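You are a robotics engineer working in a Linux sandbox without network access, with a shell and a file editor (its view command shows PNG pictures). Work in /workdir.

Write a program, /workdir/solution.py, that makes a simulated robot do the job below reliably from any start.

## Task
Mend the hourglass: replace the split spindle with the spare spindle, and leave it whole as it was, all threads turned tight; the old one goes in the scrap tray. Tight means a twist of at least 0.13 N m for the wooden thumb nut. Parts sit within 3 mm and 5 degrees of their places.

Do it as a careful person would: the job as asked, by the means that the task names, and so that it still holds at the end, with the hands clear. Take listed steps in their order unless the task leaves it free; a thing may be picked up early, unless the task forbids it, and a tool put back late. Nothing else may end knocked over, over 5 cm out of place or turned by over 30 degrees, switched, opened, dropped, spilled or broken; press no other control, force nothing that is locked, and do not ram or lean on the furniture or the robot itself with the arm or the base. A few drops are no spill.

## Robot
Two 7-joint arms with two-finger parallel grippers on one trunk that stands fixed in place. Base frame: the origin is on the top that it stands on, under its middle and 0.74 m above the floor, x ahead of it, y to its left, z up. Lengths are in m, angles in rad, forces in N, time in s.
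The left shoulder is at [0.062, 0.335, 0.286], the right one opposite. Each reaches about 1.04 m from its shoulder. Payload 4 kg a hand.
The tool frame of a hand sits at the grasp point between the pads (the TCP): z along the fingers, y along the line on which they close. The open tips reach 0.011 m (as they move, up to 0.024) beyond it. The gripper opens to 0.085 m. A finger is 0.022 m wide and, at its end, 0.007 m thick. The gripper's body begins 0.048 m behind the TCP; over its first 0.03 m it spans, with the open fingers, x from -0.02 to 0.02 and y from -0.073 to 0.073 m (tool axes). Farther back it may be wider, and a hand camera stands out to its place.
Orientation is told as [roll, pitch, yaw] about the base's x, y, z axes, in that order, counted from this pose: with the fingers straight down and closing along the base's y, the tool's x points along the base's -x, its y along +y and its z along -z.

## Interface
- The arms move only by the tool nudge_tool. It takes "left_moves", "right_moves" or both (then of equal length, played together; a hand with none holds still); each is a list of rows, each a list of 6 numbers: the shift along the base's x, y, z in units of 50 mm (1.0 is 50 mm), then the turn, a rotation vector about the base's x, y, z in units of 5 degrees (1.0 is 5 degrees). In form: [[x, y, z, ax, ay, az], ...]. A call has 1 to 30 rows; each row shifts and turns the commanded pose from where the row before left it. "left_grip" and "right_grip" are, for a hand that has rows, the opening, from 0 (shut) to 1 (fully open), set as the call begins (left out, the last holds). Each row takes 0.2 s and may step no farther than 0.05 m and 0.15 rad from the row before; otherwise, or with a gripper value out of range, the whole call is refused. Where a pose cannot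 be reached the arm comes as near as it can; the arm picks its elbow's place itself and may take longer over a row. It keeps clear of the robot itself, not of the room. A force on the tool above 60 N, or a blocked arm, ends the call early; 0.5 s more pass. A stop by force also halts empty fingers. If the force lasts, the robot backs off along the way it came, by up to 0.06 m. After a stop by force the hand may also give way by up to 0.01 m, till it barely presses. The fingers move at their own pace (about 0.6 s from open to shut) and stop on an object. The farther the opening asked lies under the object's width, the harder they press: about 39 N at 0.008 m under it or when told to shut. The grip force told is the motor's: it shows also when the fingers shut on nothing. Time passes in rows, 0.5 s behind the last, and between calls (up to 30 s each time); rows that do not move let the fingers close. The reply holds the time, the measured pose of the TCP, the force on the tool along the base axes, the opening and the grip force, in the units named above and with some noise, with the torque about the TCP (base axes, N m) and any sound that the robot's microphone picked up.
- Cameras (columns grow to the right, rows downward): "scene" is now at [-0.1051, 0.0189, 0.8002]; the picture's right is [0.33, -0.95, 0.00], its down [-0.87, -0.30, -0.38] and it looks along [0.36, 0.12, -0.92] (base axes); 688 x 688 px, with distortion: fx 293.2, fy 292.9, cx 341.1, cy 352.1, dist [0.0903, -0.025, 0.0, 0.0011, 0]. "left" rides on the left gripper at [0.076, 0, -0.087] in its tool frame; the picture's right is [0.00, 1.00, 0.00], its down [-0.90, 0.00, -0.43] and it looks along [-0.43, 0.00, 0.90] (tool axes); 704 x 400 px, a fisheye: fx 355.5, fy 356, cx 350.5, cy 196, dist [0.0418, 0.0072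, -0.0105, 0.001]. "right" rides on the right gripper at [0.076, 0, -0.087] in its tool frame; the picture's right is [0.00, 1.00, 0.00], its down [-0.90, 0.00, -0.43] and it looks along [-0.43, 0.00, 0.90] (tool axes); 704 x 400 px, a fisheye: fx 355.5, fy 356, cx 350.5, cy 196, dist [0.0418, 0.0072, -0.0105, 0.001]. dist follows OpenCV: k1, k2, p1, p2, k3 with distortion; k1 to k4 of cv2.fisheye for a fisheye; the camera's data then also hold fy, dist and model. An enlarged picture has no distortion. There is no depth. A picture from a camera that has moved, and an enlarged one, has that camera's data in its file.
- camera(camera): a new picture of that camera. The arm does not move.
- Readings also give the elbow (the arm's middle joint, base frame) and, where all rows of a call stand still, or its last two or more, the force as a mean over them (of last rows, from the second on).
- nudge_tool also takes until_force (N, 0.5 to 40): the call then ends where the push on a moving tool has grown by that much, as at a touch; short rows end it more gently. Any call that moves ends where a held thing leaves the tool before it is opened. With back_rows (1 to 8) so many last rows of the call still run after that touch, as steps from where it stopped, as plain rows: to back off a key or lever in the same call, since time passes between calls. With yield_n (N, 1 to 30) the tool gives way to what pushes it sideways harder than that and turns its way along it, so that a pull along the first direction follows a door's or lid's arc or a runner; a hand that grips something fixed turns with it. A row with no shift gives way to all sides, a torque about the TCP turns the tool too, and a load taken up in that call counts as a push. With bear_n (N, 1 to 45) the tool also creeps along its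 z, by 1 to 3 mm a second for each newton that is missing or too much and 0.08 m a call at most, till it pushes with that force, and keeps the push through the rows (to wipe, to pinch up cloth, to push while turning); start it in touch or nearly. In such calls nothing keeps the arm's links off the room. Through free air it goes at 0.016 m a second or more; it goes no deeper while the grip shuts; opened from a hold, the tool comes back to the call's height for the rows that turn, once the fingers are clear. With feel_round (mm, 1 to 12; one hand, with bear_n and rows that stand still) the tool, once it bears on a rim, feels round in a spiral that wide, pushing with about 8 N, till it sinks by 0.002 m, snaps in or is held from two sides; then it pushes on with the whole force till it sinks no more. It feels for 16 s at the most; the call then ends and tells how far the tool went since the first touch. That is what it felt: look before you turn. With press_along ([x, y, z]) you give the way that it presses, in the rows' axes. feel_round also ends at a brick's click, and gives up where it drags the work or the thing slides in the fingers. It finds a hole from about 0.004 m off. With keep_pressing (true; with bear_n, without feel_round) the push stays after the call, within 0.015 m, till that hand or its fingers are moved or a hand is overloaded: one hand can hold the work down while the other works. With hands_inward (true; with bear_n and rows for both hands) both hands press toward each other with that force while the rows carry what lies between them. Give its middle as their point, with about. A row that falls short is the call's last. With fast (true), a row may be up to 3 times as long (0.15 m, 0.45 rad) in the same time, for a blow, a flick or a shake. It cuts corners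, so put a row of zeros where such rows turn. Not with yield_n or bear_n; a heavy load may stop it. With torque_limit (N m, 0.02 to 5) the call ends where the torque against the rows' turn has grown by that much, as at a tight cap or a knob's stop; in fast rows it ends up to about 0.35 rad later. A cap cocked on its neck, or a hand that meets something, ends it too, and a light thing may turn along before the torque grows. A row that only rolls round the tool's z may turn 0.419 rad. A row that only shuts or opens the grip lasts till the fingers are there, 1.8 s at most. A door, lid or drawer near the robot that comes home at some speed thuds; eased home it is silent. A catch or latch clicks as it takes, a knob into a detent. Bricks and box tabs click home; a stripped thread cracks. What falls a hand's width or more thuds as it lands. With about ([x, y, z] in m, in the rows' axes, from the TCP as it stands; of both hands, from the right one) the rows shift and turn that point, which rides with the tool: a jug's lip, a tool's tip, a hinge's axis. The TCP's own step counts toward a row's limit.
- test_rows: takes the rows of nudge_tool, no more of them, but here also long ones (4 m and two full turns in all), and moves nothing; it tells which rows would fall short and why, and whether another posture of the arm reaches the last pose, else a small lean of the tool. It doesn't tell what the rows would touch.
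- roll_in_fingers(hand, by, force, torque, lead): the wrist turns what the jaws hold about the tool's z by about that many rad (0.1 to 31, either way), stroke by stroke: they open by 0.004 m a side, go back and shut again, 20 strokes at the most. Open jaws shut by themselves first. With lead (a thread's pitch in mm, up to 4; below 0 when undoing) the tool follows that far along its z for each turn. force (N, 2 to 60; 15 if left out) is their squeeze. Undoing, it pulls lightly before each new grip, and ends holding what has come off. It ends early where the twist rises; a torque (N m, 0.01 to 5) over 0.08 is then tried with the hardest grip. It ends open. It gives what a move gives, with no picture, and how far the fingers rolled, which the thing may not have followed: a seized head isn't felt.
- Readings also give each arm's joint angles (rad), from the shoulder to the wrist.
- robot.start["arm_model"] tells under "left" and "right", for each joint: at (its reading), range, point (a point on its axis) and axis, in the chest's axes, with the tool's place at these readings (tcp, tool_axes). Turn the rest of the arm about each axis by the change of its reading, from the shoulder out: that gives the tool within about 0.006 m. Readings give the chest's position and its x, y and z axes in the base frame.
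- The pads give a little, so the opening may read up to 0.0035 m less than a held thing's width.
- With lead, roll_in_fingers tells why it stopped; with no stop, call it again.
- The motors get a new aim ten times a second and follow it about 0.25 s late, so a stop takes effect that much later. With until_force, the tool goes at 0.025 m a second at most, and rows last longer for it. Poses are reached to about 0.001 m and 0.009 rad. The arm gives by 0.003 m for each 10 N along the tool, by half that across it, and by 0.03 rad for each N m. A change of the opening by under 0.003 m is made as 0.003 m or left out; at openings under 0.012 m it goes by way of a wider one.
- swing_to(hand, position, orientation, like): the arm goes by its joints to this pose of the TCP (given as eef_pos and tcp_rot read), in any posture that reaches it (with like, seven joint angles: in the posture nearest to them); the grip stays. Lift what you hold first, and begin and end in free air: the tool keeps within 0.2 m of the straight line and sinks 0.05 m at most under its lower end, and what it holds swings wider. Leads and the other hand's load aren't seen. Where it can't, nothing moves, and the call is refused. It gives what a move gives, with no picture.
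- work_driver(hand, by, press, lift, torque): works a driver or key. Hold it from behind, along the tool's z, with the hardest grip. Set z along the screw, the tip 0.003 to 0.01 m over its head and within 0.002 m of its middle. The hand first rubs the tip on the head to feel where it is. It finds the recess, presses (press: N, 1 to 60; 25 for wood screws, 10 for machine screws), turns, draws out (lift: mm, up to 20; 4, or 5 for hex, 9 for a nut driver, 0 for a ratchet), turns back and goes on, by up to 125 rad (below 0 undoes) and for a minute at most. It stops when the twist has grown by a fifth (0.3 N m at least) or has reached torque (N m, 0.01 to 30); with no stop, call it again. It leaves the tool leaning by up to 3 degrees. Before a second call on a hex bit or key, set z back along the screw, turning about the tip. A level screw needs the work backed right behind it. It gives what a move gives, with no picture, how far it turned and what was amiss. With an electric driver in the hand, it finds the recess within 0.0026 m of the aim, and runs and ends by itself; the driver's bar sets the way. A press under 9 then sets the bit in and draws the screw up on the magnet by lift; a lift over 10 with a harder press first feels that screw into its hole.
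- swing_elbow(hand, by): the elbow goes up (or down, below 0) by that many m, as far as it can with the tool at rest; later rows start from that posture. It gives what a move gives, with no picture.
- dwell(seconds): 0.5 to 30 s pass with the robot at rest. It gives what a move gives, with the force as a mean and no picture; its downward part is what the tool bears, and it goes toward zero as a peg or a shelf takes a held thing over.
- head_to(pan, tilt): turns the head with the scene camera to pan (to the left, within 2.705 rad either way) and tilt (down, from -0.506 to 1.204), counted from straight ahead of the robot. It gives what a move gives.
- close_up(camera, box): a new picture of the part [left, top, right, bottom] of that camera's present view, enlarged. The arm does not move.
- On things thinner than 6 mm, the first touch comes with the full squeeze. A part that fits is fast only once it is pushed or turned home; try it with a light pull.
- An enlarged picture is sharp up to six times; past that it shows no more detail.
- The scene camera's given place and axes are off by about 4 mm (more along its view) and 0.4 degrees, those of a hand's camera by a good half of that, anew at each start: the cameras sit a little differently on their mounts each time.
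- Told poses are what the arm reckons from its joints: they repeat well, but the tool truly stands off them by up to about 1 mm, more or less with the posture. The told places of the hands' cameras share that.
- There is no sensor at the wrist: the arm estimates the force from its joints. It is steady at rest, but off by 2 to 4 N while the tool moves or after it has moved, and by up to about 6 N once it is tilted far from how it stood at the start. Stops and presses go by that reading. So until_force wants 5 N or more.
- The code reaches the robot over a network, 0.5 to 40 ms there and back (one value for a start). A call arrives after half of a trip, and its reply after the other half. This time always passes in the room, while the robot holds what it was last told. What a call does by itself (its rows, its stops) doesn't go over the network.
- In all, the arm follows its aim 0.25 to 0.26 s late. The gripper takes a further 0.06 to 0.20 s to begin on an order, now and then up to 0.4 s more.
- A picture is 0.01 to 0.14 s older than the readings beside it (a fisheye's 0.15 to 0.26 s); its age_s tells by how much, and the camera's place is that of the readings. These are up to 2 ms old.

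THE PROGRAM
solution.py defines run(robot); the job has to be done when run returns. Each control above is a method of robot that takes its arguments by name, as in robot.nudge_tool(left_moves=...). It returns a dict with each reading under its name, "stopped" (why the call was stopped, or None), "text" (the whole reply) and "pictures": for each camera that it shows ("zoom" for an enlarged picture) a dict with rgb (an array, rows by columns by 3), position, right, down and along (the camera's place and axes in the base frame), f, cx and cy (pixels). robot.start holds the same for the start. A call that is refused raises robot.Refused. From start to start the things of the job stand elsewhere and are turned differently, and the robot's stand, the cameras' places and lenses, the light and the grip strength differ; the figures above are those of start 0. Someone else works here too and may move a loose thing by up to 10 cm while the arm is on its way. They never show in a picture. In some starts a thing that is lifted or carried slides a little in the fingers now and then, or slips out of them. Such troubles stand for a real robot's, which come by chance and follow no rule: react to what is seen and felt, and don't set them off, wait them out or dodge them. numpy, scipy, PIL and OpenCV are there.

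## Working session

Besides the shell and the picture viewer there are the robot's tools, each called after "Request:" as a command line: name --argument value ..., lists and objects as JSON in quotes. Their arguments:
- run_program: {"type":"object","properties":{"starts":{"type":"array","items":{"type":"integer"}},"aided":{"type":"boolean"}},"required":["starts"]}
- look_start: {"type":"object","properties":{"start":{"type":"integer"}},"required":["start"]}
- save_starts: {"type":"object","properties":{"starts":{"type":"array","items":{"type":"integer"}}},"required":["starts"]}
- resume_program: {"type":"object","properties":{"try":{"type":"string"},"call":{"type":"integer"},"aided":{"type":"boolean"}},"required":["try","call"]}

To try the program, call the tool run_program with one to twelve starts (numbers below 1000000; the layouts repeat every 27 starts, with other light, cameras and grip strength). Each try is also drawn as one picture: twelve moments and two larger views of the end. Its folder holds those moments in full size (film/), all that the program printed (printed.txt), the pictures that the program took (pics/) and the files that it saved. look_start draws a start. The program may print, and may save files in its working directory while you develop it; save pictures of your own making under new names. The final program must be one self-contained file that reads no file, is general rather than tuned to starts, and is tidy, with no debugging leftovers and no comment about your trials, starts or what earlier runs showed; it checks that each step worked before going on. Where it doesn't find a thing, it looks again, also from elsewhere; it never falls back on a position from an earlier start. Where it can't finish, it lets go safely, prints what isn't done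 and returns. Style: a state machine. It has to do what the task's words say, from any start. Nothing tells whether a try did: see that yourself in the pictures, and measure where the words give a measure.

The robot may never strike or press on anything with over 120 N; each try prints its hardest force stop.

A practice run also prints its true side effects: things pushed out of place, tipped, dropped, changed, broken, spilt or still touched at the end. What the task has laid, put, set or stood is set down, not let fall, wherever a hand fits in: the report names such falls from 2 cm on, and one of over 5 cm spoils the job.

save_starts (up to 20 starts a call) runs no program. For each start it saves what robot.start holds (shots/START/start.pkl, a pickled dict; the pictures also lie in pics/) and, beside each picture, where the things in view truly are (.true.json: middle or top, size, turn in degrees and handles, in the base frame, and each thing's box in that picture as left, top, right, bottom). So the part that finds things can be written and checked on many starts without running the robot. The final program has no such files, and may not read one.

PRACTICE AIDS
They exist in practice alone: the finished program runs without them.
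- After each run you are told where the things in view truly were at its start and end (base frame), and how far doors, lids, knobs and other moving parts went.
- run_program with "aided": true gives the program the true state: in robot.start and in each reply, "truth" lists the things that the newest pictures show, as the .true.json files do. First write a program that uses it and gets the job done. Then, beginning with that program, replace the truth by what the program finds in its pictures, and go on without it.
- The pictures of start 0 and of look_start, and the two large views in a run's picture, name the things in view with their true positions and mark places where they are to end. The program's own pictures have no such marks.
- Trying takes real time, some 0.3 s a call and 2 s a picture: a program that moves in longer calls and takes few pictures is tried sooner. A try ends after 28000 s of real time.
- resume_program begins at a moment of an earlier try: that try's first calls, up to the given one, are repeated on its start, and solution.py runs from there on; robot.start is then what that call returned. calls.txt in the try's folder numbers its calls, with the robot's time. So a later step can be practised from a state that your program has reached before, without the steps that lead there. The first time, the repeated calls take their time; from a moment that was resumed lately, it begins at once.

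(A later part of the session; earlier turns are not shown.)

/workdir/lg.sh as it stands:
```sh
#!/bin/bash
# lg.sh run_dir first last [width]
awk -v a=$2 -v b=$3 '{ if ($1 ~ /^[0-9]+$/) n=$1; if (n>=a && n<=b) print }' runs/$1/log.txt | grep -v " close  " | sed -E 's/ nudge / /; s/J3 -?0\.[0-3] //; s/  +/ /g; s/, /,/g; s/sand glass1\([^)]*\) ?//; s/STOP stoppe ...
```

```bash
cd /workdir; cat src/h_job.py
```

```text
# ---------------------------------------------------------------- the job

NUT_POINTS, KNOB_POINTS, PLATE_POINTS = surface(NUT), surface(KNOB), surface(PLATE)
LOOK_HEIGHT = 0.225
SHUT, NUT_LIGHT, NUT_CLEAR, SPINDLE_LIGHT, SPINDLE_CLEAR, KNOB_CLEAR, OPEN = 0.0, 0.018, 0.032, 0.011, 0.028, 0.044, 0.085


def top_parts(pose, nuts, z=PLATE_TOP):
    rods = rod_places(pose, z)
    return [PLATE_POINTS + at(pose, z), KNOB_POINTS + at(pose, z)] + [NUT_POINTS + rods[k] for k in nuts]


class State(enum.Enum):
    SURVEY = "find the things"
    CALIBRATE = "measure the hourglass"
    STEADY = "steady the hourglass"
    UNSCREW = "take the nuts off"
    LIFT_TOP = "take the top off"
    SCRAP = "lay the split spindle in the tray"
    FIT_SPARE = "fit the spare spindle"
    FIT_TOP = "put the top back"
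    SCREW_ON = "put the nuts back and tighten them"
    INSPECT = "check the hourglass"
    DONE = "done"


class Job:
    def __init__(self, robot):
        self.robot = robot
        self.arms = {hand: Arm(robot, hand) for hand in SIDE}
        self.bench = Bench()
        self.scene = self.glass = self.tray = self.spare = None
        self.seen_by = {}
        self.hold = None
        self.nuts_on = [0, 1, 2]
        self.parked = []
        self.top = None
        self.split = None
        self.mended = False

    def run(self, state=State.SURVEY):
        while state is not State.DONE:
            try:
                state = getattr(self, state.name.lower())()
            except (Trouble, self.robot.Refused) as trouble:
                print(f"Could not {state.value}: {trouble}")
                return

    # ---- finding the things

    def survey(self):
        lifts = {f"{hand}_moves": [[0, 0, (0.45 - arm.point()[2]) / 0.2, 0, 0, 0]] * 4 for hand, arm in self.arms.items()}
        self.robot.nudge_tool(**lifts)
        for arm in sorted(self.arms.values(), key=lambda arm: -SIDE[arm.hand] * arm.point()[1]):
            arm.swing(rest_pose(arm.hand))
        self.robot.head_to(pan=0.0, tilt=1.2)
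        whole = View(self.robot.camera(camera="scene")["pictures"]["scene"])
        corners = whole.project([(x, y, 0) for x in (-0.25, 0.52) for y in (-0.39, 0.39)])
        box = [int(v) for v in (*corners.min(0), *corners.max(0))]
        self.scene = View(self.robot.close_up(camera="scene", box=box)["pictures"]["zoom"])
        self.glass, score = find_nut_triangle(self.scene, table_colour(self.scene), (0.15, 0), 0.33, 0.002)
        if score < 0.25:
            raise Trouble("no hourglass is seen")
        self.map_bench()
        return State.CALIBRATE

    def map_bench(self):
        grey, bench = table_colour(self.scene), self.bench
        bench.bare = find_bare_table(self.scene, grey, bench.chart)
        bench.remove("sheet")
        for k, corners in enumerate(find_printed_sheets(self.scene, grey)):
            bench.put_sheet(f"sheet {k}", corners, self.glass)
        self.tray, share = find_tray(self.scene, grey, (0.12, 0), 0.38)
        self.spare, score = find_spare(self.scene, grey, (0.12, 0), 0.36, 0.002)
        if share < 0.5 or score < 0.2:
            raise Trouble("the tray or the spare is not seen")
        bench.put("tray", rectangle(self.tray, *TRAY_SIZE[:2]), 0.0, TRAY_SIZE[2])
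        bench.put("spare", self.spare, 0.009, SPARE_TOP)
        bench.put("spare block", self.spare, 0.04, 0.02)
        bench.put_hourglass(self.glass, True)

    def calibrate(self):
        rough = self.glass
        for arm in self.arms.values():
            self.glass = self.seen_by[arm.hand] = self.calibrate_camera(arm)
            arm.rest()
        self.scene.place += at(self.glass - rough, 0)
        self.map_bench()
        return State.STEADY

    def calibrate_camera(self, arm):
        """Looks at the nuts from several sides, to learn both the hourglass's pose and the camera's mount."""
        low, high = self.bench.roll_range(arm.hand, self.glass, LOOK_HEIGHT, OPEN,
                                          other=rest_pose(other_hand(arm.hand)), ignore=["hourglass"])
        rolls = (low + high) / 2 + np.array([-1, 0, 1]) * min(2.0, (high - low) / 2)
        arm.travel(upright(self.glass, 0.285, rolls[0]), grip=OPEN)
        views = [arm.look(at(self.glass, NUT_MIDDLE), 0.13)]
        colours = self.bench.chart.lay(views[0], 0.0)[self.bench.bare > 0.015]
        arm.grey = np.median(colours[colours.min(1) > 0], axis=0)
        pose, score = find_nut_triangle(views[0], arm.grey, self.glass, 0.11, 0.0012)
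        if score < 0.25:
            raise Trouble("the hand does not see the nuts")
        pose[2] = self.glass[2] + wrap(pose[2] - self.glass[2], TAU / 3)
        for roll in rolls:
            arm.reach(upright(pose, LOOK_HEIGHT, roll))
            views.append(arm.look(at(pose, NUT_MIDDLE), 0.08))
        spread = np.array([0.005, 0.005, 0.05, 0.002, 0.002, 0.003, 0.004, 0.004, 0.004])
        start, marks = np.r_[pose, np.zeros(6)], []
        for view in views:
            found, _ = find_nut_triangle(view, arm.grey, pose, 0.08, 0.001)
            found[2] = pose[2] + wrap(found[2] - pose[2], TAU / 3)
            marks.append(view.project(rod_places(found, NUT_MIDDLE + 0.002)))

        def mounted(values):
            for view in views:
                view.correct(values[3:])
            return views

        def misses(steps):
            values = start + steps * spread
            nuts = rod_places(values, NUT_MIDDLE + 0.002)
            return np.r_[np.ravel([view.project(nuts) - mark for view, mark in zip(mounted(values), marks)]) / 4, steps]

        values = start + least_squares(misses, np.zeros(9), loss="soft_l1").x * spread
        values, shares = fit_outlines(
            lambda values: [(view, part) for view in mounted(values) for part in top_parts(values, range(3))],
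            values, spread, (8, 6, 4, 3, 2.5, 2.5))
        if shares.mean() < 0.25:
            raise Trouble("the pictures of the nuts do not agree")
        arm.mount = values[3:]
        return values[:3]

    def see_nut(self, arm, foot):
        """Where the nut stands that is expected with its foot at this point."""
        view = arm.look(foot + 0.011 * UP, 0.05)
        chart = Chart(foot, 0.03, 0.0007)
        wood = chart.lay(view, foot[2] + 0.013, cherry(view.rgb, arm.grey))
        score = chart.mean(wood, 0.0095) - chart.mean(wood, 0.017, 0.013)
        place, cell = chart.peak(score)
        place, shares = fit_outlines(lambda place: [(view, NUT_POINTS + at(place, foot[2]))], place, [0.003] * 2,
                                     (14, 9, 6, 4, 3))
        if score[cell] < 0.2 or shares[0] < 0.3:
            raise Trouble("a nut is not where it should be")
        return at(place, foot[2])

    # ---- steadying

    def steady(self):
        plans = [plan_hold(self.bench, self.seen_by[hand], hand) for hand in SIDE
                 if self.hold is None or hand == self.hold["hand"]]
        self.hold = max(filter(None, plans), key=lambda plan: plan["merit"], default=None)
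        if self.hold is None:
            raise Trouble("no hand can get at a spindle")
        helper, path = self.arms[self.hold["hand"]], self.hold["path"]
        self.worker().rest()
        helper.rise()
        helper.swing(path[0])
        helper.reach(path[1], path[2], grip=SPINDLE_CLEAR)
        if helper.glide(path[3], step=0.005, until_force=7):
            raise Trouble("the steadying hand met something")
        helper.grip(SHUT)
        if not 0.009 < helper.gap() < 0.018:
            raise Trouble("the steadying hand has no spindle")
        return State.SCREW_ON if self.mended else State.UNSCREW

    def worker(self):
        return self.arms[other_hand(self.hold["hand"])]

    def let_go(self):
        helper, path = self.arms[self.hold["hand"]], self.hold["path"]
        helper.grip(SPINDLE_CLEAR)
        helper.glide(path[2], step=0.01)
        helper.glide(path[1], path[0])
        helper.rest()

    # ---- taking apart

    def unscrew(self):
        arm, other = self.worker(), self.hold["path"][-1]
        k = self.hold["rod"] if self.hold["rod"] in self.nuts_on else self.nuts_on[0]
        rod = rod_places(self.glass, PLATE_TOP)[k]
        low, high = stroke_range(self.bench, arm.hand, rod, other)
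        path = plan_parking(self.bench, arm.hand, upright(rod, LOOK_HEIGHT, (low + high) / 2), 0.024, NUT_GRIP,
                            NUT_LOAD, other)
        if path is None:
            raise Trouble("there is no place for a nut")
        arm.travel(upright(rod, LOOK_HEIGHT, low), grip=NUT_CLEAR + 0.004)
        arm.line_up(self.see_nut(arm, rod), PLATE_TOP + NUT_GRIP)
        seat, turned = arm.aim.copy(), 0.0
        while True:
            rise = min((turned + high - low) / TAU * THREAD_PITCH, 0.0052)
            self.stroke(arm, moved(seat, rise * UP, high - low), NUT_LIGHT if turned else SHUT)
            turned += high - low - 0.15
            if not 0.017 < arm.gap() < 0.025:
                raise Trouble("the fingers have no nut")
            if turned > 7.2 * TAU:
                if not arm.glide(moved(arm.aim, 0.012 * UP), step=0.002, until_force=8):
                    break
                arm.glide(moved(seat, rise * UP, high - low))
                if turned > 12 * TAU:
                    raise Trouble("a nut does not come off")
            self.stroke(arm, moved(seat, rise * UP), NUT_CLEAR)
        self.nuts_on.remove(k)
        arm.glide(raised(arm.aim, CARRY_HEIGHT))
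        self.set_down(arm, path[1:], NUT_CLEAR + 0.004)
        arm.reach(raised(path[-1], 0.062))
        spot = self.see_nut(arm, at(path[-1], 0.0))
        self.parked.append(upright(spot, NUT_GRIP, path[-1][5]))
        self.bench.put(f"nut {len(self.parked)}", spot[:2], 0.022, 0.022)
        if self.nuts_on:
            return State.UNSCREW
        arm.rest()
        self.let_go()
        return State.LIFT_TOP

    @staticmethod
    def stroke(arm, end, grip, **guards):
        """Sets the fingers, then rolls the wrist."""
        return arm.follow(np.vstack([arm.aim, arm.aim, between(arm.aim, end, 0.01, 0.19)]), grip, **guards)

    @staticmethod
    def set_down(arm, path, gap):
        arm.reach(*path[:-1], moved(path[-1], 0.007 * UP))
        if not arm.feel_down(path[-1][2] - 0.006):
            raise Trouble("the table is not felt under a part")
        arm.grip(gap)

    def lift_top(self):
        self.bench.put_hourglass(self.glass, False)
        for arm in (self.worker(), self.arms[self.hold["hand"]]):
            path = plan_lifting(self.bench, arm.hand, self.glass)
            if path:
                break
        else:
            raise Trouble("there is no place for the top")
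        arm.travel(raised(path[0], LOOK_HEIGHT), grip=OPEN)
        self.glass = self.see_bare_top(arm, self.glass, PLATE_TOP)
        arm.grip(KNOB_CLEAR)
        arm.line_up(self.glass, path[0][2])
        arm.grip(SHUT)
        if not 0.021 < arm.gap() < 0.03:
            raise Trouble("the fingers have no knob")
        self.top = dict(hand=arm.hand, path=path, roll=arm.pose()[5] - self.glass[2], lifted=arm.pose())
        self.see_held_top(arm)
        if arm.glide(moved(arm.aim, 0.03 * UP), step=0.002, until_force=10):
            raise Trouble("the top does not come off")
        self.see_held_top(arm)
        self.set_down(arm, path[1:], KNOB_CLEAR)
        self.bench.put("top", path[-1][:2], PLATE_RADIUS, 0.031)
        arm.travel(raised(path[0], LOOK_HEIGHT), grip=OPEN)
        self.glass = self.see_rods(arm, self.glass)
        self.split = self.see_split(arm)
        self.bench.put_hourglass(self.glass, False)
        return State.SCRAP

    def choose(self, planner, *details):
        plans = [planner(self.bench, hand, self.glass, self.split, *details) for hand in SIDE]
        plan = max(filter(None, plans), key=lambda plan: plan["merit"], default=None)
        if plan is None:
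            raise Trouble("neither hand has a way")
        self.arms[other_hand(plan["hand"])].rest()
        return self.arms[plan["hand"]], plan

    def scrap(self):
        arm, plan = self.choose(plan_scrapping, self.tray)
        arm.travel(raised(plan["grip"], 0.21), grip=SPINDLE_CLEAR)
        self.glass = self.see_rods(arm, self.glass)
        arm.line_up(rod_places(self.glass, 0)[self.split], plan["grip"][2])
        arm.grip(SPINDLE_LIGHT)
        if not 0.011 < arm.gap() < 0.017:
            raise Trouble("the fingers have no spindle")
        if arm.glide(raised(arm.aim, SPINDLE_CARRY_HEIGHT), step=0.005, until_force=10):
            raise Trouble("the split spindle does not come off")
        self.see_held_spindle(arm, SPLIT_GRIP)
        arm.reach(*plan["carry"])
        arm.glide(*plan["laying"][:1], step=0.003)
        for pose in plan["laying"][1:]:
            arm.follow(between(arm.aim, pose, 0.004, 0.03))
        arm.grip(SPINDLE_CLEAR)
        arm.reach(raised(arm.aim, 0.16), grip=SPINDLE_CLEAR)
        arm.look(at(self.tray, 0.01), 0.13)
        return State.FIT_SPARE

    # ---- putting together

    def fit_spare(self):
        arm, plan = self.choose(plan_fetching, self.spare)
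        arm.travel(raised(plan["seat"], 0.21), grip=NUT_CLEAR)
        self.glass = self.see_rods(arm, self.glass)
        arm.travel(raised(plan["grip"], SPARE_TOP + 0.045))
        self.spare = self.see_spare(arm)
        arm.line_up(self.spare, plan["grip"][2])
        arm.grip(SHUT)
        if not 0.011 < arm.gap() < 0.017:
            raise Trouble("the fingers have no spindle")
        tip = (at(self.spare, SPARE_TOP - SPINDLE_LENGTH) - arm.point()) @ arm.axes() * [1, 0, 1]
        if arm.glide(moved(arm.aim, 0.025 * UP), step=0.003, until_force=15):
            raise Trouble("the spare does not come out")
        self.bench.remove("spare")
        self.bench.put("block", self.spare[:2], 0.04, 0.02)
        arm.reach(raised(arm.aim, SPINDLE_CARRY_HEIGHT), raised(plan["seat"], SPINDLE_CARRY_HEIGHT))
        self.see_held_spindle(arm, SPARE_GRIP)
        arm.line_up(rod_places(self.glass, 0)[self.split], ROD_TOP + tip[2] + 0.004, tip)
        self.see_held_spindle(arm, SPARE_GRIP)
        if arm.feel_down(ROD_TOP + tip[2] - 0.012):
            raise Trouble("the spare does not go on its rod")
        if arm.feel_down(plan["seat"][2] + 0.006, 0.004, 10) or not arm.feel_down(plan["seat"][2] - 0.006):
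            raise Trouble("the spare does not go down to the base")
        arm.grip(SPINDLE_CLEAR)
        arm.glide(raised(arm.aim, 0.21), step=0.015)
        self.glass = self.see_rods(arm, self.glass)
        return State.FIT_TOP

    def fit_top(self):
        arm, path = self.arms[self.top["hand"]], self.top["path"]
        self.arms[other_hand(arm.hand)].rest()
        arm.travel(raised(path[0], LOOK_HEIGHT), grip=OPEN)
        self.glass = self.see_rods(arm, self.glass)
        arm.travel(raised(path[-1], 0.078))
        lying = self.see_bare_top(arm, np.array([*path[-1][:2], path[-1][5] - self.top["roll"]]), 0.015)
        arm.grip(KNOB_CLEAR)
        arm.line_up(lying, path[-1][2])
        arm.grip(SHUT)
        if not 0.021 < arm.gap() < 0.03:
            raise Trouble("the fingers have no knob")
        middle = (at(lying, 0.015) - arm.point()) @ arm.axes() * [1, 0, 1]
        roll = path[0][5] + wrap(self.glass[2] + arm.pose()[5] - lying[2] - path[0][5])
        arm.reach(raised(arm.aim, CARRY_HEIGHT), upright(self.glass, CARRY_HEIGHT, roll))
        self.bench.remove("top")
        self.see_held_top(arm)
        arm.line_up(self.glass, ROD_TOP + 0.015 + KNOB_GRIP + 0.004, middle, roll)
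        self.see_held_top(arm)
        arm.feel_down(PLATE_TOP + KNOB_GRIP - 0.006)
        if arm.point()[2] > PLATE_TOP + KNOB_GRIP + 0.002:
            raise Trouble("the top does not go down")
        arm.grip(KNOB_CLEAR)
        arm.reach(raised(arm.aim, LOOK_HEIGHT))
        arm.grip(OPEN)
        self.glass = self.see_bare_top(arm, self.glass, PLATE_TOP)
        shift = self.glass - self.seen_by[arm.hand]
        self.seen_by = {hand: pose + shift for hand, pose in self.seen_by.items()}
        self.bench.put_hourglass(self.glass, True)
        arm.rest()
        self.mended = True
        return State.STEADY

    def screw_on(self):
        arm, other = self.worker(), self.hold["path"][-1]
        k = max(set(range(3)) - set(self.nuts_on), key=lambda k: k != self.hold["rod"])
        rod = rod_places(self.glass, PLATE_TOP)[k]
        low, high = stroke_range(self.bench, arm.hand, rod, other)
        arm.travel(upright(rod, LOOK_HEIGHT - 0.01, high), grip=NUT_CLEAR + 0.004)
        rod = self.see_rod_end(arm, k)
        spot = self.parked.pop()
        arm.travel(raised(spot, 0.062))
        foot = self.see_nut(arm, at(spot, 0.0))
        arm.line_up(foot, NUT_GRIP)
        arm.grip(NUT_LIGHT)
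        if not 0.017 < arm.gap() < 0.025:
            raise Trouble("the fingers have no nut")
        tip = (foot - arm.point()) @ arm.axes() * [1, 0, 1]
        arm.reach(raised(arm.aim, CARRY_HEIGHT), upright(rod, CARRY_HEIGHT, (low + high) / 2),
                  upright(rod, LOOK_HEIGHT, high))
        arm.look(arm.point(tip), 0.05)
        arm.line_up(rod, ROD_TOP + NUT_GRIP + 0.003, tip)
        arm.feel_down(PLATE_TOP + NUT_GRIP - 0.001)
        if arm.point()[2] > ROD_TOP + NUT_GRIP - 0.002:
            raise Trouble("a nut does not go on its rod")
        self.stroke(arm, moved(arm.aim, -0.001 * UP, low - high), NUT_LIGHT)
        seat, turned = upright(rod, PLATE_TOP + NUT_GRIP, high), high - low
        while turned < 8.3 * TAU:
            rise = max(0.005 - turned / TAU * THREAD_PITCH, 0.0)
            self.stroke(arm, moved(seat, rise * UP), NUT_CLEAR)
            self.stroke(arm, moved(seat, (rise - 0.0008) * UP, low - high), NUT_LIGHT, torque_limit=0.12)
            turned += max(high - arm.aim[5], 0.6)
        self.tighten(arm, seat, low, high)
        self.nuts_on.append(k)
        arm.grip(NUT_CLEAR + 0.004)
        arm.reach(raised(arm.aim, LOOK_HEIGHT))
        self.see_nut(arm, at(rod, PLATE_TOP))
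        if len(self.nuts_on) < 3:
            return State.SCREW_ON
        arm.rest()
        self.let_go()
        return State.INSPECT

    def tighten(self, arm, seat, low, high):
        self.stroke(arm, seat, NUT_CLEAR)
        self.stroke(arm, moved(seat, roll=-1.0), SHUT, torque_limit=0.22)
        arm.follow([arm.aim] * 5)

    def inspect(self):
        return State.DONE


def run(robot):
    Job(robot).run()
```

```bash
cd /workdir; ls runs | tail -25; R=$(ls runs | grep ^014 | grep 20 | head -1); echo $R; grep -n "==" runs/$R/log.txt | tr '\n' ' '; ./lg.sh $R 38 72 170
```

```text
012_start39
012_start44
012_start45
012_start46
013_start0
013_start11
013_start13
013_start14
013_start15
013_start16
013_start20
013_start21
013_start23
013_start26
013_start3
013_start9
014_start0
014_start11
014_start14
014_start15
014_start20
014_start23
014_start26
014_start3
015_start0
014_start20
1:== survey 0 8:== calibrate 6 41:== steady 36 46:== unscrew 40 86:== unscrew 76 126:== unscrew 112 172:== lift_top 154 203:== scrap 178 236:== fit_spare 207 280:== fit_top 242 322:== steady 276 327:== screw_on 280 388:== screw_on 335 447:== screw_on 388 514:== inspect 449 38 l n12 [202.3,207.0,102.6] r[-0.1,-52.1,-124.6] F[2.2,2.1,1.9] Tz0.39 g28.1/0 | dark segment1(13,530,11 y-9 t0)
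39 l n8 [188.5,186.7,83.1] r[-0.1,-52.1,-124.6] F[0.8,0.9,0.7] Tz0.23 g28.1/0 uf=7
40 l n2 [188.6,186.8,83.1] r[0.0,-52.1,-124.6] F[0.8,0.0,0.7] Tz0.23 g14.8/29 | base1(164,134,86 y-83 t0) cherry2(182,177,87 y-83 t0) top1(164,134,162 y-83 t0) nut2(182,1
== unscrew 40
41 swing r n0 [181.8,176.9,350.2] r[104.7] F[0.8,0.5,-0.8] Tz-0.07 g85.3/0
42 r n6 [181.5,177.5,224.4] r[104.7] F[0.3,0.4,0.3] Tz0.07 g36.4/0
43 r n1 [181.4,177.5,224.8] r[104.7] F[0.3,0.3,0.2] Tz0.07 g36.4/0 | top1(164,133,162 y-83 t0)
 > see_nut [181.6,177.1,162.0]
45 r n5 [181.5,176.9,194.0] r[104.7] F[-0.2,0.6,0.5] Tz0.04 g36.4/0
46 r n2 [181.6,176.5,191.6] r[104.7] F[-0.9,0.5,1.0] Tz0.15 g36.4/0
47 r n2 [181.5,177.6,190.6] r[104.7] F[-0.1,0.2,-0.9] Tz0.07 g36.4/0
48 r n2 [181.5,176.9,189.7] r[104.7] F[1.0,0.2,0.9] Tz-0.07 g36.4/0
49 r n2 [181.2,176.7,188.7] r[104.7] F[-0.7,0.4,-0.2] Tz0.01 g36.4/0
 > line_up miss [-0.45 -0.36] tip [0 0 0] aim off [-0.7 -0.4 -0.3]
50 r n30 [181.7,176.8,189.1] r[48.8] F[1.0,0.5,-0.4] Tz-0.07 g20.8/28 J3 -1.2 | base1(172,131,86 y-72 t0) cherry1(208,100,87 y-72 t0) cherry2(182,177,87 y-72 t0) top1(172
51 r n30 [181.3,176.8,189.0] r[104.6] F[1.4,-1.1,-1.0] Tz-0.01 g32.0/0
52 r n30 [182.1,177.1,189.2] r[48.8] F[0.0,-1.6,1.5] Tz0.0 g21.6/19 J3 -1.3 | top1(173,131,163 y-72 t0) nut2(182,177,174 y153 t0)
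53 r n30 [181.7,176.7,188.8] r[104.5] F[-0.1,-0.5,1.1] Tz-0.02 g31.7/0 | top1(172,131,162 y-72 t0) nut1(207,100,173 y-72 t0)
54 r n30 [181.8,176.8,189.3] r[48.7] F[0.1,-0.7,1.9] Tz0.06 g21.3/19 J3 -1.3 | cherry1(207,100,87 y-72 t0) nut2(182,177,175 y98 t0)
55 r n30 [181.8,177.2,188.9] r[104.7] F[0.5,0.7,-0.7] Tz-0.08 g32.0/0
56 r n30 [182.0,177.2,189.4] r[48.6] F[-0.8,-3.2,2.1] Tz0.09 g21.6/18 J3 -1.3 | cherry1(208,100,87 y-72 t0) top1(172,131,163 y-72 t0) nut1(208,100,173 y-72 t0) nut2(182,1
57 r n30 [181.8,177.1,188.7] r[104.5] F[0.6,0.4,-0.7] Tz-0.13 g32.5/0 | top1(172,131,162 y-72 t0)
58 r n30 [182.2,177.2,189.4] r[48.5] F[0.4,-1.3,-0.2] Tz0.0 g21.6/19 J3 -1.3 | cherry1(207,100,87 y-72 t0) top1(172,131,163 y-72 t0) nut1(207,100,173 y-72 t0) nut2(182,17
59 r n30 [182.3,177.5,188.9] r[104.5] F[0.1,0.4,0.1] Tz0.15 g32.5/0 | top1(172,131,162 y-72 t0)
60 r n30 [181.9,176.9,189.2] r[48.7] F[0.8,0.4,-2.0] Tz-0.08 g21.3/18 J3 -1.3 | nut2(182,177,177 y-74 t0)
61 r n30 [181.3,177.2,189.1] r[104.4] F[0.2,-0.1,-0.8] Tz0.04 g32.0/0
62 r n30 [181.7,177.3,189.6] r[48.7] F[0.0,-3.4,3.3] Tz0.09 g21.6/19 J3 -1.3 | nut2(182,178,178 y-130 t0)
63 r n30 [181.4,177.4,189.1] r[104.6] F[-0.2,-0.4,-2.6] Tz-0.11 g31.7/0 | nut2(182,177,178 y-130 t0)
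64 r n30 [182.1,177.2,189.0] r[48.4] F[-0.6,-1.4,0.8] Tz0.01 g20.8/18 J3 -1.3 | nut2(182,177,178 y174 t0)
65 r n30 [182.0,177.5,188.9] r[104.5] F[0.8,1.2,-0.4] Tz-0.01 g32.0/0
66 r n30 [182.0,177.5,188.6] r[48.5] F[1.2,-0.1,-0.3] Tz-0.09 g21.3/18 J3 -1.3 | nut2(182,177,178 y118 t0)
67 r n7 [181.7,177.1,200.9] r[48.3] F[0.1,-0.9,-2.9] Tz-0.03 g21.3/19 J3 -1.3 uf=8 | nut2(181,177,190 y118 t0)
68 r n2 [182.0,176.8,229.4] r[48.3] F[1.4,-1.8,-2.7] Tz0.07 g21.3/18 J3 -1.3 | nut2(182,176,219 y118 t0)
69 r n30 [310.9,184.2,229.8] r[-161.2] F[-0.1,0.6,0.1] Tz-0.16 g21.3/18 J3 -0.4 | nut2(311,184,219 y-95 t0)
70 r n11 [342.6,186.2,28.5] r[-175.7] F[1.0,-0.6,-1.5] Tz0.09 g21.3/18 | nut2(343,186,18 y-109 t0)
71 r n2 [342.6,185.6,34.0] r[-176.2] F[0.6,0.8,-1.5] Tz0.07 g21.3/18 | nut2(343,186,24 y-110 t0)
72 r n13 [342.6,185.8,24.3] r[-176.2] F[0.1,-1.2,1.4] Tz0.07 g21.3/18 uf=5 STOP13 force | nut2(343,186,14 y-110 t0)
```

```bash
cd /workdir; cat ld.py sh.py t5.py dbg.py v6.py v4.py v3.py v2.py
```

```text
import pickle,glob,numpy as np,cv2,re
def surveys():
    out={}
    for f in sorted(glob.glob('runs/01[12]_start*/survey.pkl')):
        out[int(re.search(r'start(\d+)',f).group(1))]=pickle.load(open(f,'rb'))
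    return out
def save(name,ims,cols,w=None):
    ims=[np.asarray(i) if np.asarray(i).ndim==3 else np.dstack([i]*3) for i in ims]
    ims=[i.astype(np.uint8) for i in ims]
    if w: ims=[cv2.resize(i,(w,int(round(w*i.shape[0]/i.shape[1]))),interpolation=cv2.INTER_AREA) for i in ims]
    H=max(i.shape[0] for i in ims);W=max(i.shape[1] for i in ims)
    rows=(len(ims)+cols-1)//cols
    o=np.zeros((rows*H,cols*W,3),np.uint8)
    for k,i in enumerate(ims): o[k//cols*H:k//cols*H+i.shape[0],k%cols*W:k%cols*W+i.shape[1]]=i
    cv2.imwrite(name,o[...,::-1])
import pickle,glob,re,numpy as np,cv2
from ld import save
def shots(tag=None,runs='014*'):
    out=[]
    for f in sorted(glob.glob(f'runs/{runs}/shot*.pkl')):
        s=pickle.load(open(f,'rb'))
        if tag is None or s['tag'] in tag.split(','):
            s['pic']['rgb']=cv2.imdecode(s['pic']['png'],1); s['run']=f.split('/')[1]; s['id']=s['run'].replace('_start','/')+':%d'%s['n']; out.append(s)
    return out
def label(im,t):
    im=np.ascontiguousarray(im).copy(); k=im.shape[1]/500; cv2.putText(im,t,(4,int(22*k)),0,.7*k,(0,0,255),max(1,int(2*k))); return im
def T(s,name): return [t for t in s['truth'] if t['name']==name]
import glob,time,sys
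exec(''.join(open(f).read() for f in sorted(glob.glob('src/[a-f]_*.py'))))
from ld import *
S=surveys(); ims=[]
for k,s in S.items():
    t0=time.time()
    v=View(s['zoom']); g=table_colour(v); T={t['name']:t for t in s['truth']}
    glass=np.array([*T['hourglass base']['centre'][:2],np.radians(T['hourglass base']['yaw']-90)])
    tray,_=find_tray(v,g,(0.12,0),0.38); spare,_=find_spare(v,g,(0.12,0),0.36,0.002)
    B=Bench(); B.bare=find_bare_table(v,g,B.chart)
    for i,h in enumerate(find_printed_sheets(v,g)): B.put_sheet(f'sheet {i}',h,glass)
    B.put('tray',rectangle(tray,*TRAY_SIZE[:2]),0,.03); B.put('spare',spare,.008,SPARE_TOP); B.put('spare block',spare,.04,.02)
    B.put_hourglass(glass,True)
    H=[plan_hold(B,glass,h) for h in SIDE]
    o=f'{k%27} '+' '.join('-' if not p else f"{p['hand']} r{p['rod']} m{p['merit']:.2f} az{np.degrees(p['path'][-1][5]):.0f} l{np.degrees(np.hypot(*p['path'][-1][3:5])):.0f}" for p in H)
    H=[p for p in H if p]
    im=np.clip(B.chart.lay(v,0.0),0,255).astype(np.uint8); im=cv2.resize(im,None,fx=2,fy=2)
    px=lambda p:tuple(int(x) for x in ((np.array(p[:2])-B.chart.origin)/B.chart.step*2)[::-1])
    if H:
        p=max(H,key=lambda p:p['merit']); w=other_hand(p['hand'])
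        e=p['path'][-1]; cv2.line(im,px(e),px(e[:3]-.31*tool_axes(e)[:,2]),(0,0,255) if w=='right' else (255,128,0),3)
        for j,rod in enumerate(rod_places(glass,0)):
            lo,hi=stroke_range(B,w,rod,e)
            q=plan_parking(B,w,upright(rod,.194,(lo+hi)/2),.024,NUT_GRIP,NUT_LOAD,e)
            o+=f' | {hi-lo:.1f} '+str(None if q is None else q[-1][:2].round(2))
            if q: B.put(f'nut {j}',q[-1][:2],.022,.022); cv2.circle(im,px(q[-1]),7,(255,255,0),2)
        B.put_hourglass(glass,False)
        L=[(h,plan_lifting(B,h,glass)) for h in (w,p['hand'])]
        o+=' top '+str([(h[0],q[-1][:2].round(2).tolist()) for h,q in L if q])
        L=[q for h,q in L if q]
        if L: B.put('top',L[0][-1][:2],PLATE_RADIUS,.031); cv2.circle(im,px(L[0][-1]),41,(0,255,0),2)
    o+=' scrap '+str([(q['hand'][0],round(float(q['merit']),3),q['lean']) for q in [plan_scrapping(B,h,glass,0,tray) for h in SIDE] if q])
    o+=' fetch '+str([(q['hand'][0],round(float(q['merit']),3)) for q in [plan_fetching(B,h,glass,0,spare) for h in SIDE] if q])
    print(o,'%.1fs'%(time.time()-t0)); ims.append(cv2.resize(im[::-1,::-1],(450,450)))
save('pics/a.png',ims,4)
def why(B,hand,corners,gap,**d):
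    poses=along(corners); j,_=posture(hand,poses)
    bad=np.flatnonzero(~((j>LOWEST_JOINTS)&(j<HIGHEST_JOINTS)).all(0))
    if len(bad): return 'J%s %s %s'%(bad+1,j.min(0)[bad].round(2),j.max(0)[bad].round(2))
    P=B.prisms; r={}
    dd={k:v for k,v in d.items() if k!='other'}
    for n in P:
        B.prisms={n:P[n]}; r[n]=B.gaps(hand,poses,gap,**dd).min()
    B.prisms={}; r['other']=B.gaps(hand,poses,gap,**d).min(); B.prisms=P
    n=min(r,key=r.get); return '%s %.3f'%(n,r[n])
def bench_for(s):
    v=View(s['zoom']); g=table_colour(v); T={t['name']:t for t in s['truth']}
    glass=np.array([*T['hourglass base']['centre'][:2],np.radians(T['hourglass base']['yaw']-90)])
    tray,_=find_tray(v,g,(0.12,0),0.38); spare,_=find_spare(v,g,(0.12,0),0.36,0.002)
    B=Bench(); B.bare=find_bare_table(v,g,B.chart)
    for i,h in enumerate(find_printed_sheets(v,g)): B.put_sheet(f'sheet {i}',h,glass)
    B.put('tray',rectangle(tray,*TRAY_SIZE[:2]),0,.03); B.put('spare',spare,.008,SPARE_TOP); B.put('spare block',spare,.04,.02)
    B.put_hourglass(glass,True)
    return B,glass,tray,spare
from v2 import *
import collections,pickle
f=lambda x:np.round(np.array(x)*1e3,1).tolist(); M={}
G=collections.defaultdict(list)
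for s in shots('calibrate_camera'): G[s['run'],s['cam']].append(s)
for (run,cam),S in G.items():
    views=[View(s['pic']) for s in S]; g=tp(S[0]); grey=S[-1]['grey']
    old=pickle.load(open(sorted(glob.glob(f'runs/{run}/ck*STEADY.pkl'))[0],'rb'))['arms'][cam]['mount']
    pose,m,sh=fit_mount(views,grey,g+[.002,-.002,.02]); M[run,cam]=m
    res=[fit_outlines(lambda u:[(v,a,b+[0,0,u[3]]) for a,b in rod_parts(u,range(3))+top_parts(u,PLATE_TOP)],[*pose,0],[.003,.003,.05,.003])[0]-[*pose,0] for v in views]
    print(run[9:],cam[0],f((pose-g)*[1,1,.047]),'m',f(m),'old',f(old),'%.2f'%sh,'res',f(abs(np.array(res)*[1,1,.047,1]).max(0)))
pickle.dump(M,open('mounts.pkl','wb'))
from v2 import *
f=lambda x:np.round(np.array(x)*1e3,1).tolist()
for s in shots('see_rods'):
    if 'split spindle' not in [t['name'] for t in s['truth']] or T(s,'split spindle')[0]['centre'][2]<.05: continue
    v=View(s['pic'],s['mount']); g=tp(s); print(s['id'],'split',find_split(v,s['grey'],g))
for s in shots('see_spare'):
    v=View(s['pic'],s['mount']); c=np.array(T(s,'spare spindle')[0]['centre'][:2])
    p,sc=find_spare(v,s['grey'],c,.05,.001)
    parts=lambda p,z=0:[(S,at(p,SPARE_TOP+z)) for S in (SPINDLE_HEAD,COUNTERSINK,BORE)]
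    q,sh=match_outlines(v,parts,p,[.008]*2)
    z,_=fit_outlines(lambda u:[(v,*a) for a in parts(u,u[2])],[*q,0],[.003]*3)
    print(s['id'],'spare %.2f'%sc,f(p-c),f(q-c),sh.round(2),f(z[2]))
for s in shots('see_held_spindle'):
    sp=T(s,'spare spindle'); 
    if not sp or sp[0]['centre'][2]<.2: continue
    v=View(s['pic'],s['mount']); c=np.array(sp[0]['centre'])-[0,0,.06]; P=s['place']; g=tp(s); r=rod_places(g,ROD_TOP)[0]
    q,sh=match_outlines(v,lambda p:[(SPINDLE_FOOT,at(p,P[2]-.112))],P[:2],[.006]*2)
    e,s2=match_outlines(v,lambda p:[(ROD_END,at(p,ROD_TOP))],r[:2],[.004]*2)
    print(s['id'],'foot',f(q-c[:2]),'vs tcp',f(q-P[:2]),sh.round(2),'rod',f(e-r[:2]),s2.round(2))
for s in shots('see_bare_top,see_held_top'):
    v=View(s['pic'],s['mount']); g=tp(s,'hourglass top'); P=s['place']; held=s['tag']=='see_held_top'
    z=P[2]-.0265 if held else (.015 if P[2]<.1 else PLATE_TOP); o=''
    if z==.015: p,sc=find_lying_top(v,s['grey'],g,.05); o='lying %.2f %s'%(sc,f(p-g[:2]))
    q,sh=match_outlines(v,lambda p:top_parts(p,z)[:2-held],g[:2]+.004,[.012]*2)
    y,s2=match_outlines(v,lambda a:hole_parts([*q,a[0]],z),[g[2]+.3],[.5])
    u,s3=fit_outlines(lambda p:[(v,*a) for a in top_parts(p,z)[:2-held]+hole_parts(p,z)],[*q,*y],[.002,.002,.03])
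    print(s['id'],s['tag'][4:],'z%.3f'%z,o,f(q-g[:2]),sh.round(2),'yaw %.1f'%np.degrees(y[0]-g[2]),f(u[:2]-g[:2]),'%.1f'%np.degrees(u[2]-g[2]),s3.round(1))
from v2 import *
import time,sys
rng=np.random.default_rng(0); f=lambda x:np.round(np.array(x)*1e3,1).tolist()
what=sys.argv[1]
if 'n' in what:
  for s in shots('see_nut'):
    v=View(s['pic'],s['mount']); P=s['place']
    c=min((t['centre'] for t in T(s,'wooden thumb nut')),key=lambda c:np.hypot(c[0]-P[0],c[1]-P[1])); z=PLATE_TOP if c[2]>.1 else 0
    if c[2]>.18: continue
    chart=Chart(c,.03,.0007); sc=nut_marks(v,s['grey'],chart,z); pl,cell=chart.peak(sc)
    p,sh=match_outlines(v,lambda p:[(NUT,at(p,z))],pl,[.007]*2)
    print(s['id'],'%.2f %.2f'%(sc[cell],sh[0]),f(p-c[:2]),end=' | ')
if 'r' in what:
  for s in shots('see_rods,see_bare_top,see_rod_end'):
    if s['place'][2]<.1: continue
    v=View(s['pic'],s['mount']); g=tp(s); t0=time.time()
    nuts=[k for k,r in enumerate(rod_places(g,0)) if any(np.hypot(*(r[:2]-t['centre'][:2]))<.01 for t in T(s,'wooden thumb nut'))]
    p,sc=find_hourglass(v,s['grey'],g+[.01,-.02,.3],.12,.001,nuts)
    q,sh=match_outlines(v,lambda p:rod_parts(p,nuts),p,[.004,.004,.06])
    z,_=fit_outlines(lambda u:[(v,a,b+[0,0,u[3]]) for a,b in rod_parts(u,nuts)],[*q,0],[.003,.003,.05,.003])
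    print(s['id'],s['tag'][4:],nuts,'%.2f'%sc,f((p-g)*[1,1,.047]),f((q-g)*[1,1,.047]),sh.round(2),'z',f(z[3]),'%.1fs'%(time.time()-t0))
import glob
exec(''.join(open(f).read() for f in sorted(glob.glob('src/[a-f]_*.py'))))
from sh import *
ims=[]
def crop(s,v,p,half,pts=()):
    c=v.project(p); k=v.focal/np.linalg.norm(p-v.place)*half
    M=np.float32([[100/k,0,100-c[0]*100/k],[0,100/k,100-c[1]*100/k]]); im=cv2.warpAffine(s['pic']['rgb'],M,(200,200),flags=cv2.INTER_CUBIC)
    for q in pts:
        u=(v.project(q)-c)*100/k+100; cv2.circle(im,tuple(int(round(x)) for x in u),1,(0,255,255),-1)
    return im
def tp(s,name='hourglass base'):
    t=T(s,name)[0]; return np.array([*t['centre'][:2],np.radians(t['yaw']-90)])
if __name__=='__main__':
  for s in shots('see_rods')[::3]+shots('see_bare_top')[::4]:
    v=View(s['pic'],s['mount']); g=tp(s)
    for r in rod_places(g,ROD_TOP): ims.append(crop(s,v,r-[0,0,.008],.018,surface([(.0025,0)])[::9]+r))
  for s in shots('see_spare'):
    v=View(s['pic'],s['mount']); c=at(T(s,'spare spindle')[0]['centre'],SPARE_TOP); ims.append(crop(s,v,c-[0,0,.005],.018,surface([(.007,0)])[::9]+c))
  for s in shots('see_held_spindle')[::2]:
    v=View(s['pic'],s['mount']); A=Rotation.from_euler('xyz',s['rot']).as_matrix()@np.diag([-1.,1,-1]); c=s['place']+A@[0,0,.112 if s['gap']>0 and s['n']>200 and T(s,'spare spindle') and T(s,'spare spindle')[0]['centre'][2]>.2 else .129]
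    ims.append(crop(s,v,c,.025,surface([(.007,0)])[::9]+c))
  for s in shots('see_bare_top')[1::2]:
    v=View(s['pic'],s['mount']); g=tp(s,'hourglass top')
    if s['place'][2]<.1:
      for r in rod_places(g,.015): ims.append(crop(s,v,r,.012,surface([(.0038,0)])[::9]+r))
  save('pics/a.png',ims,9,170)
```

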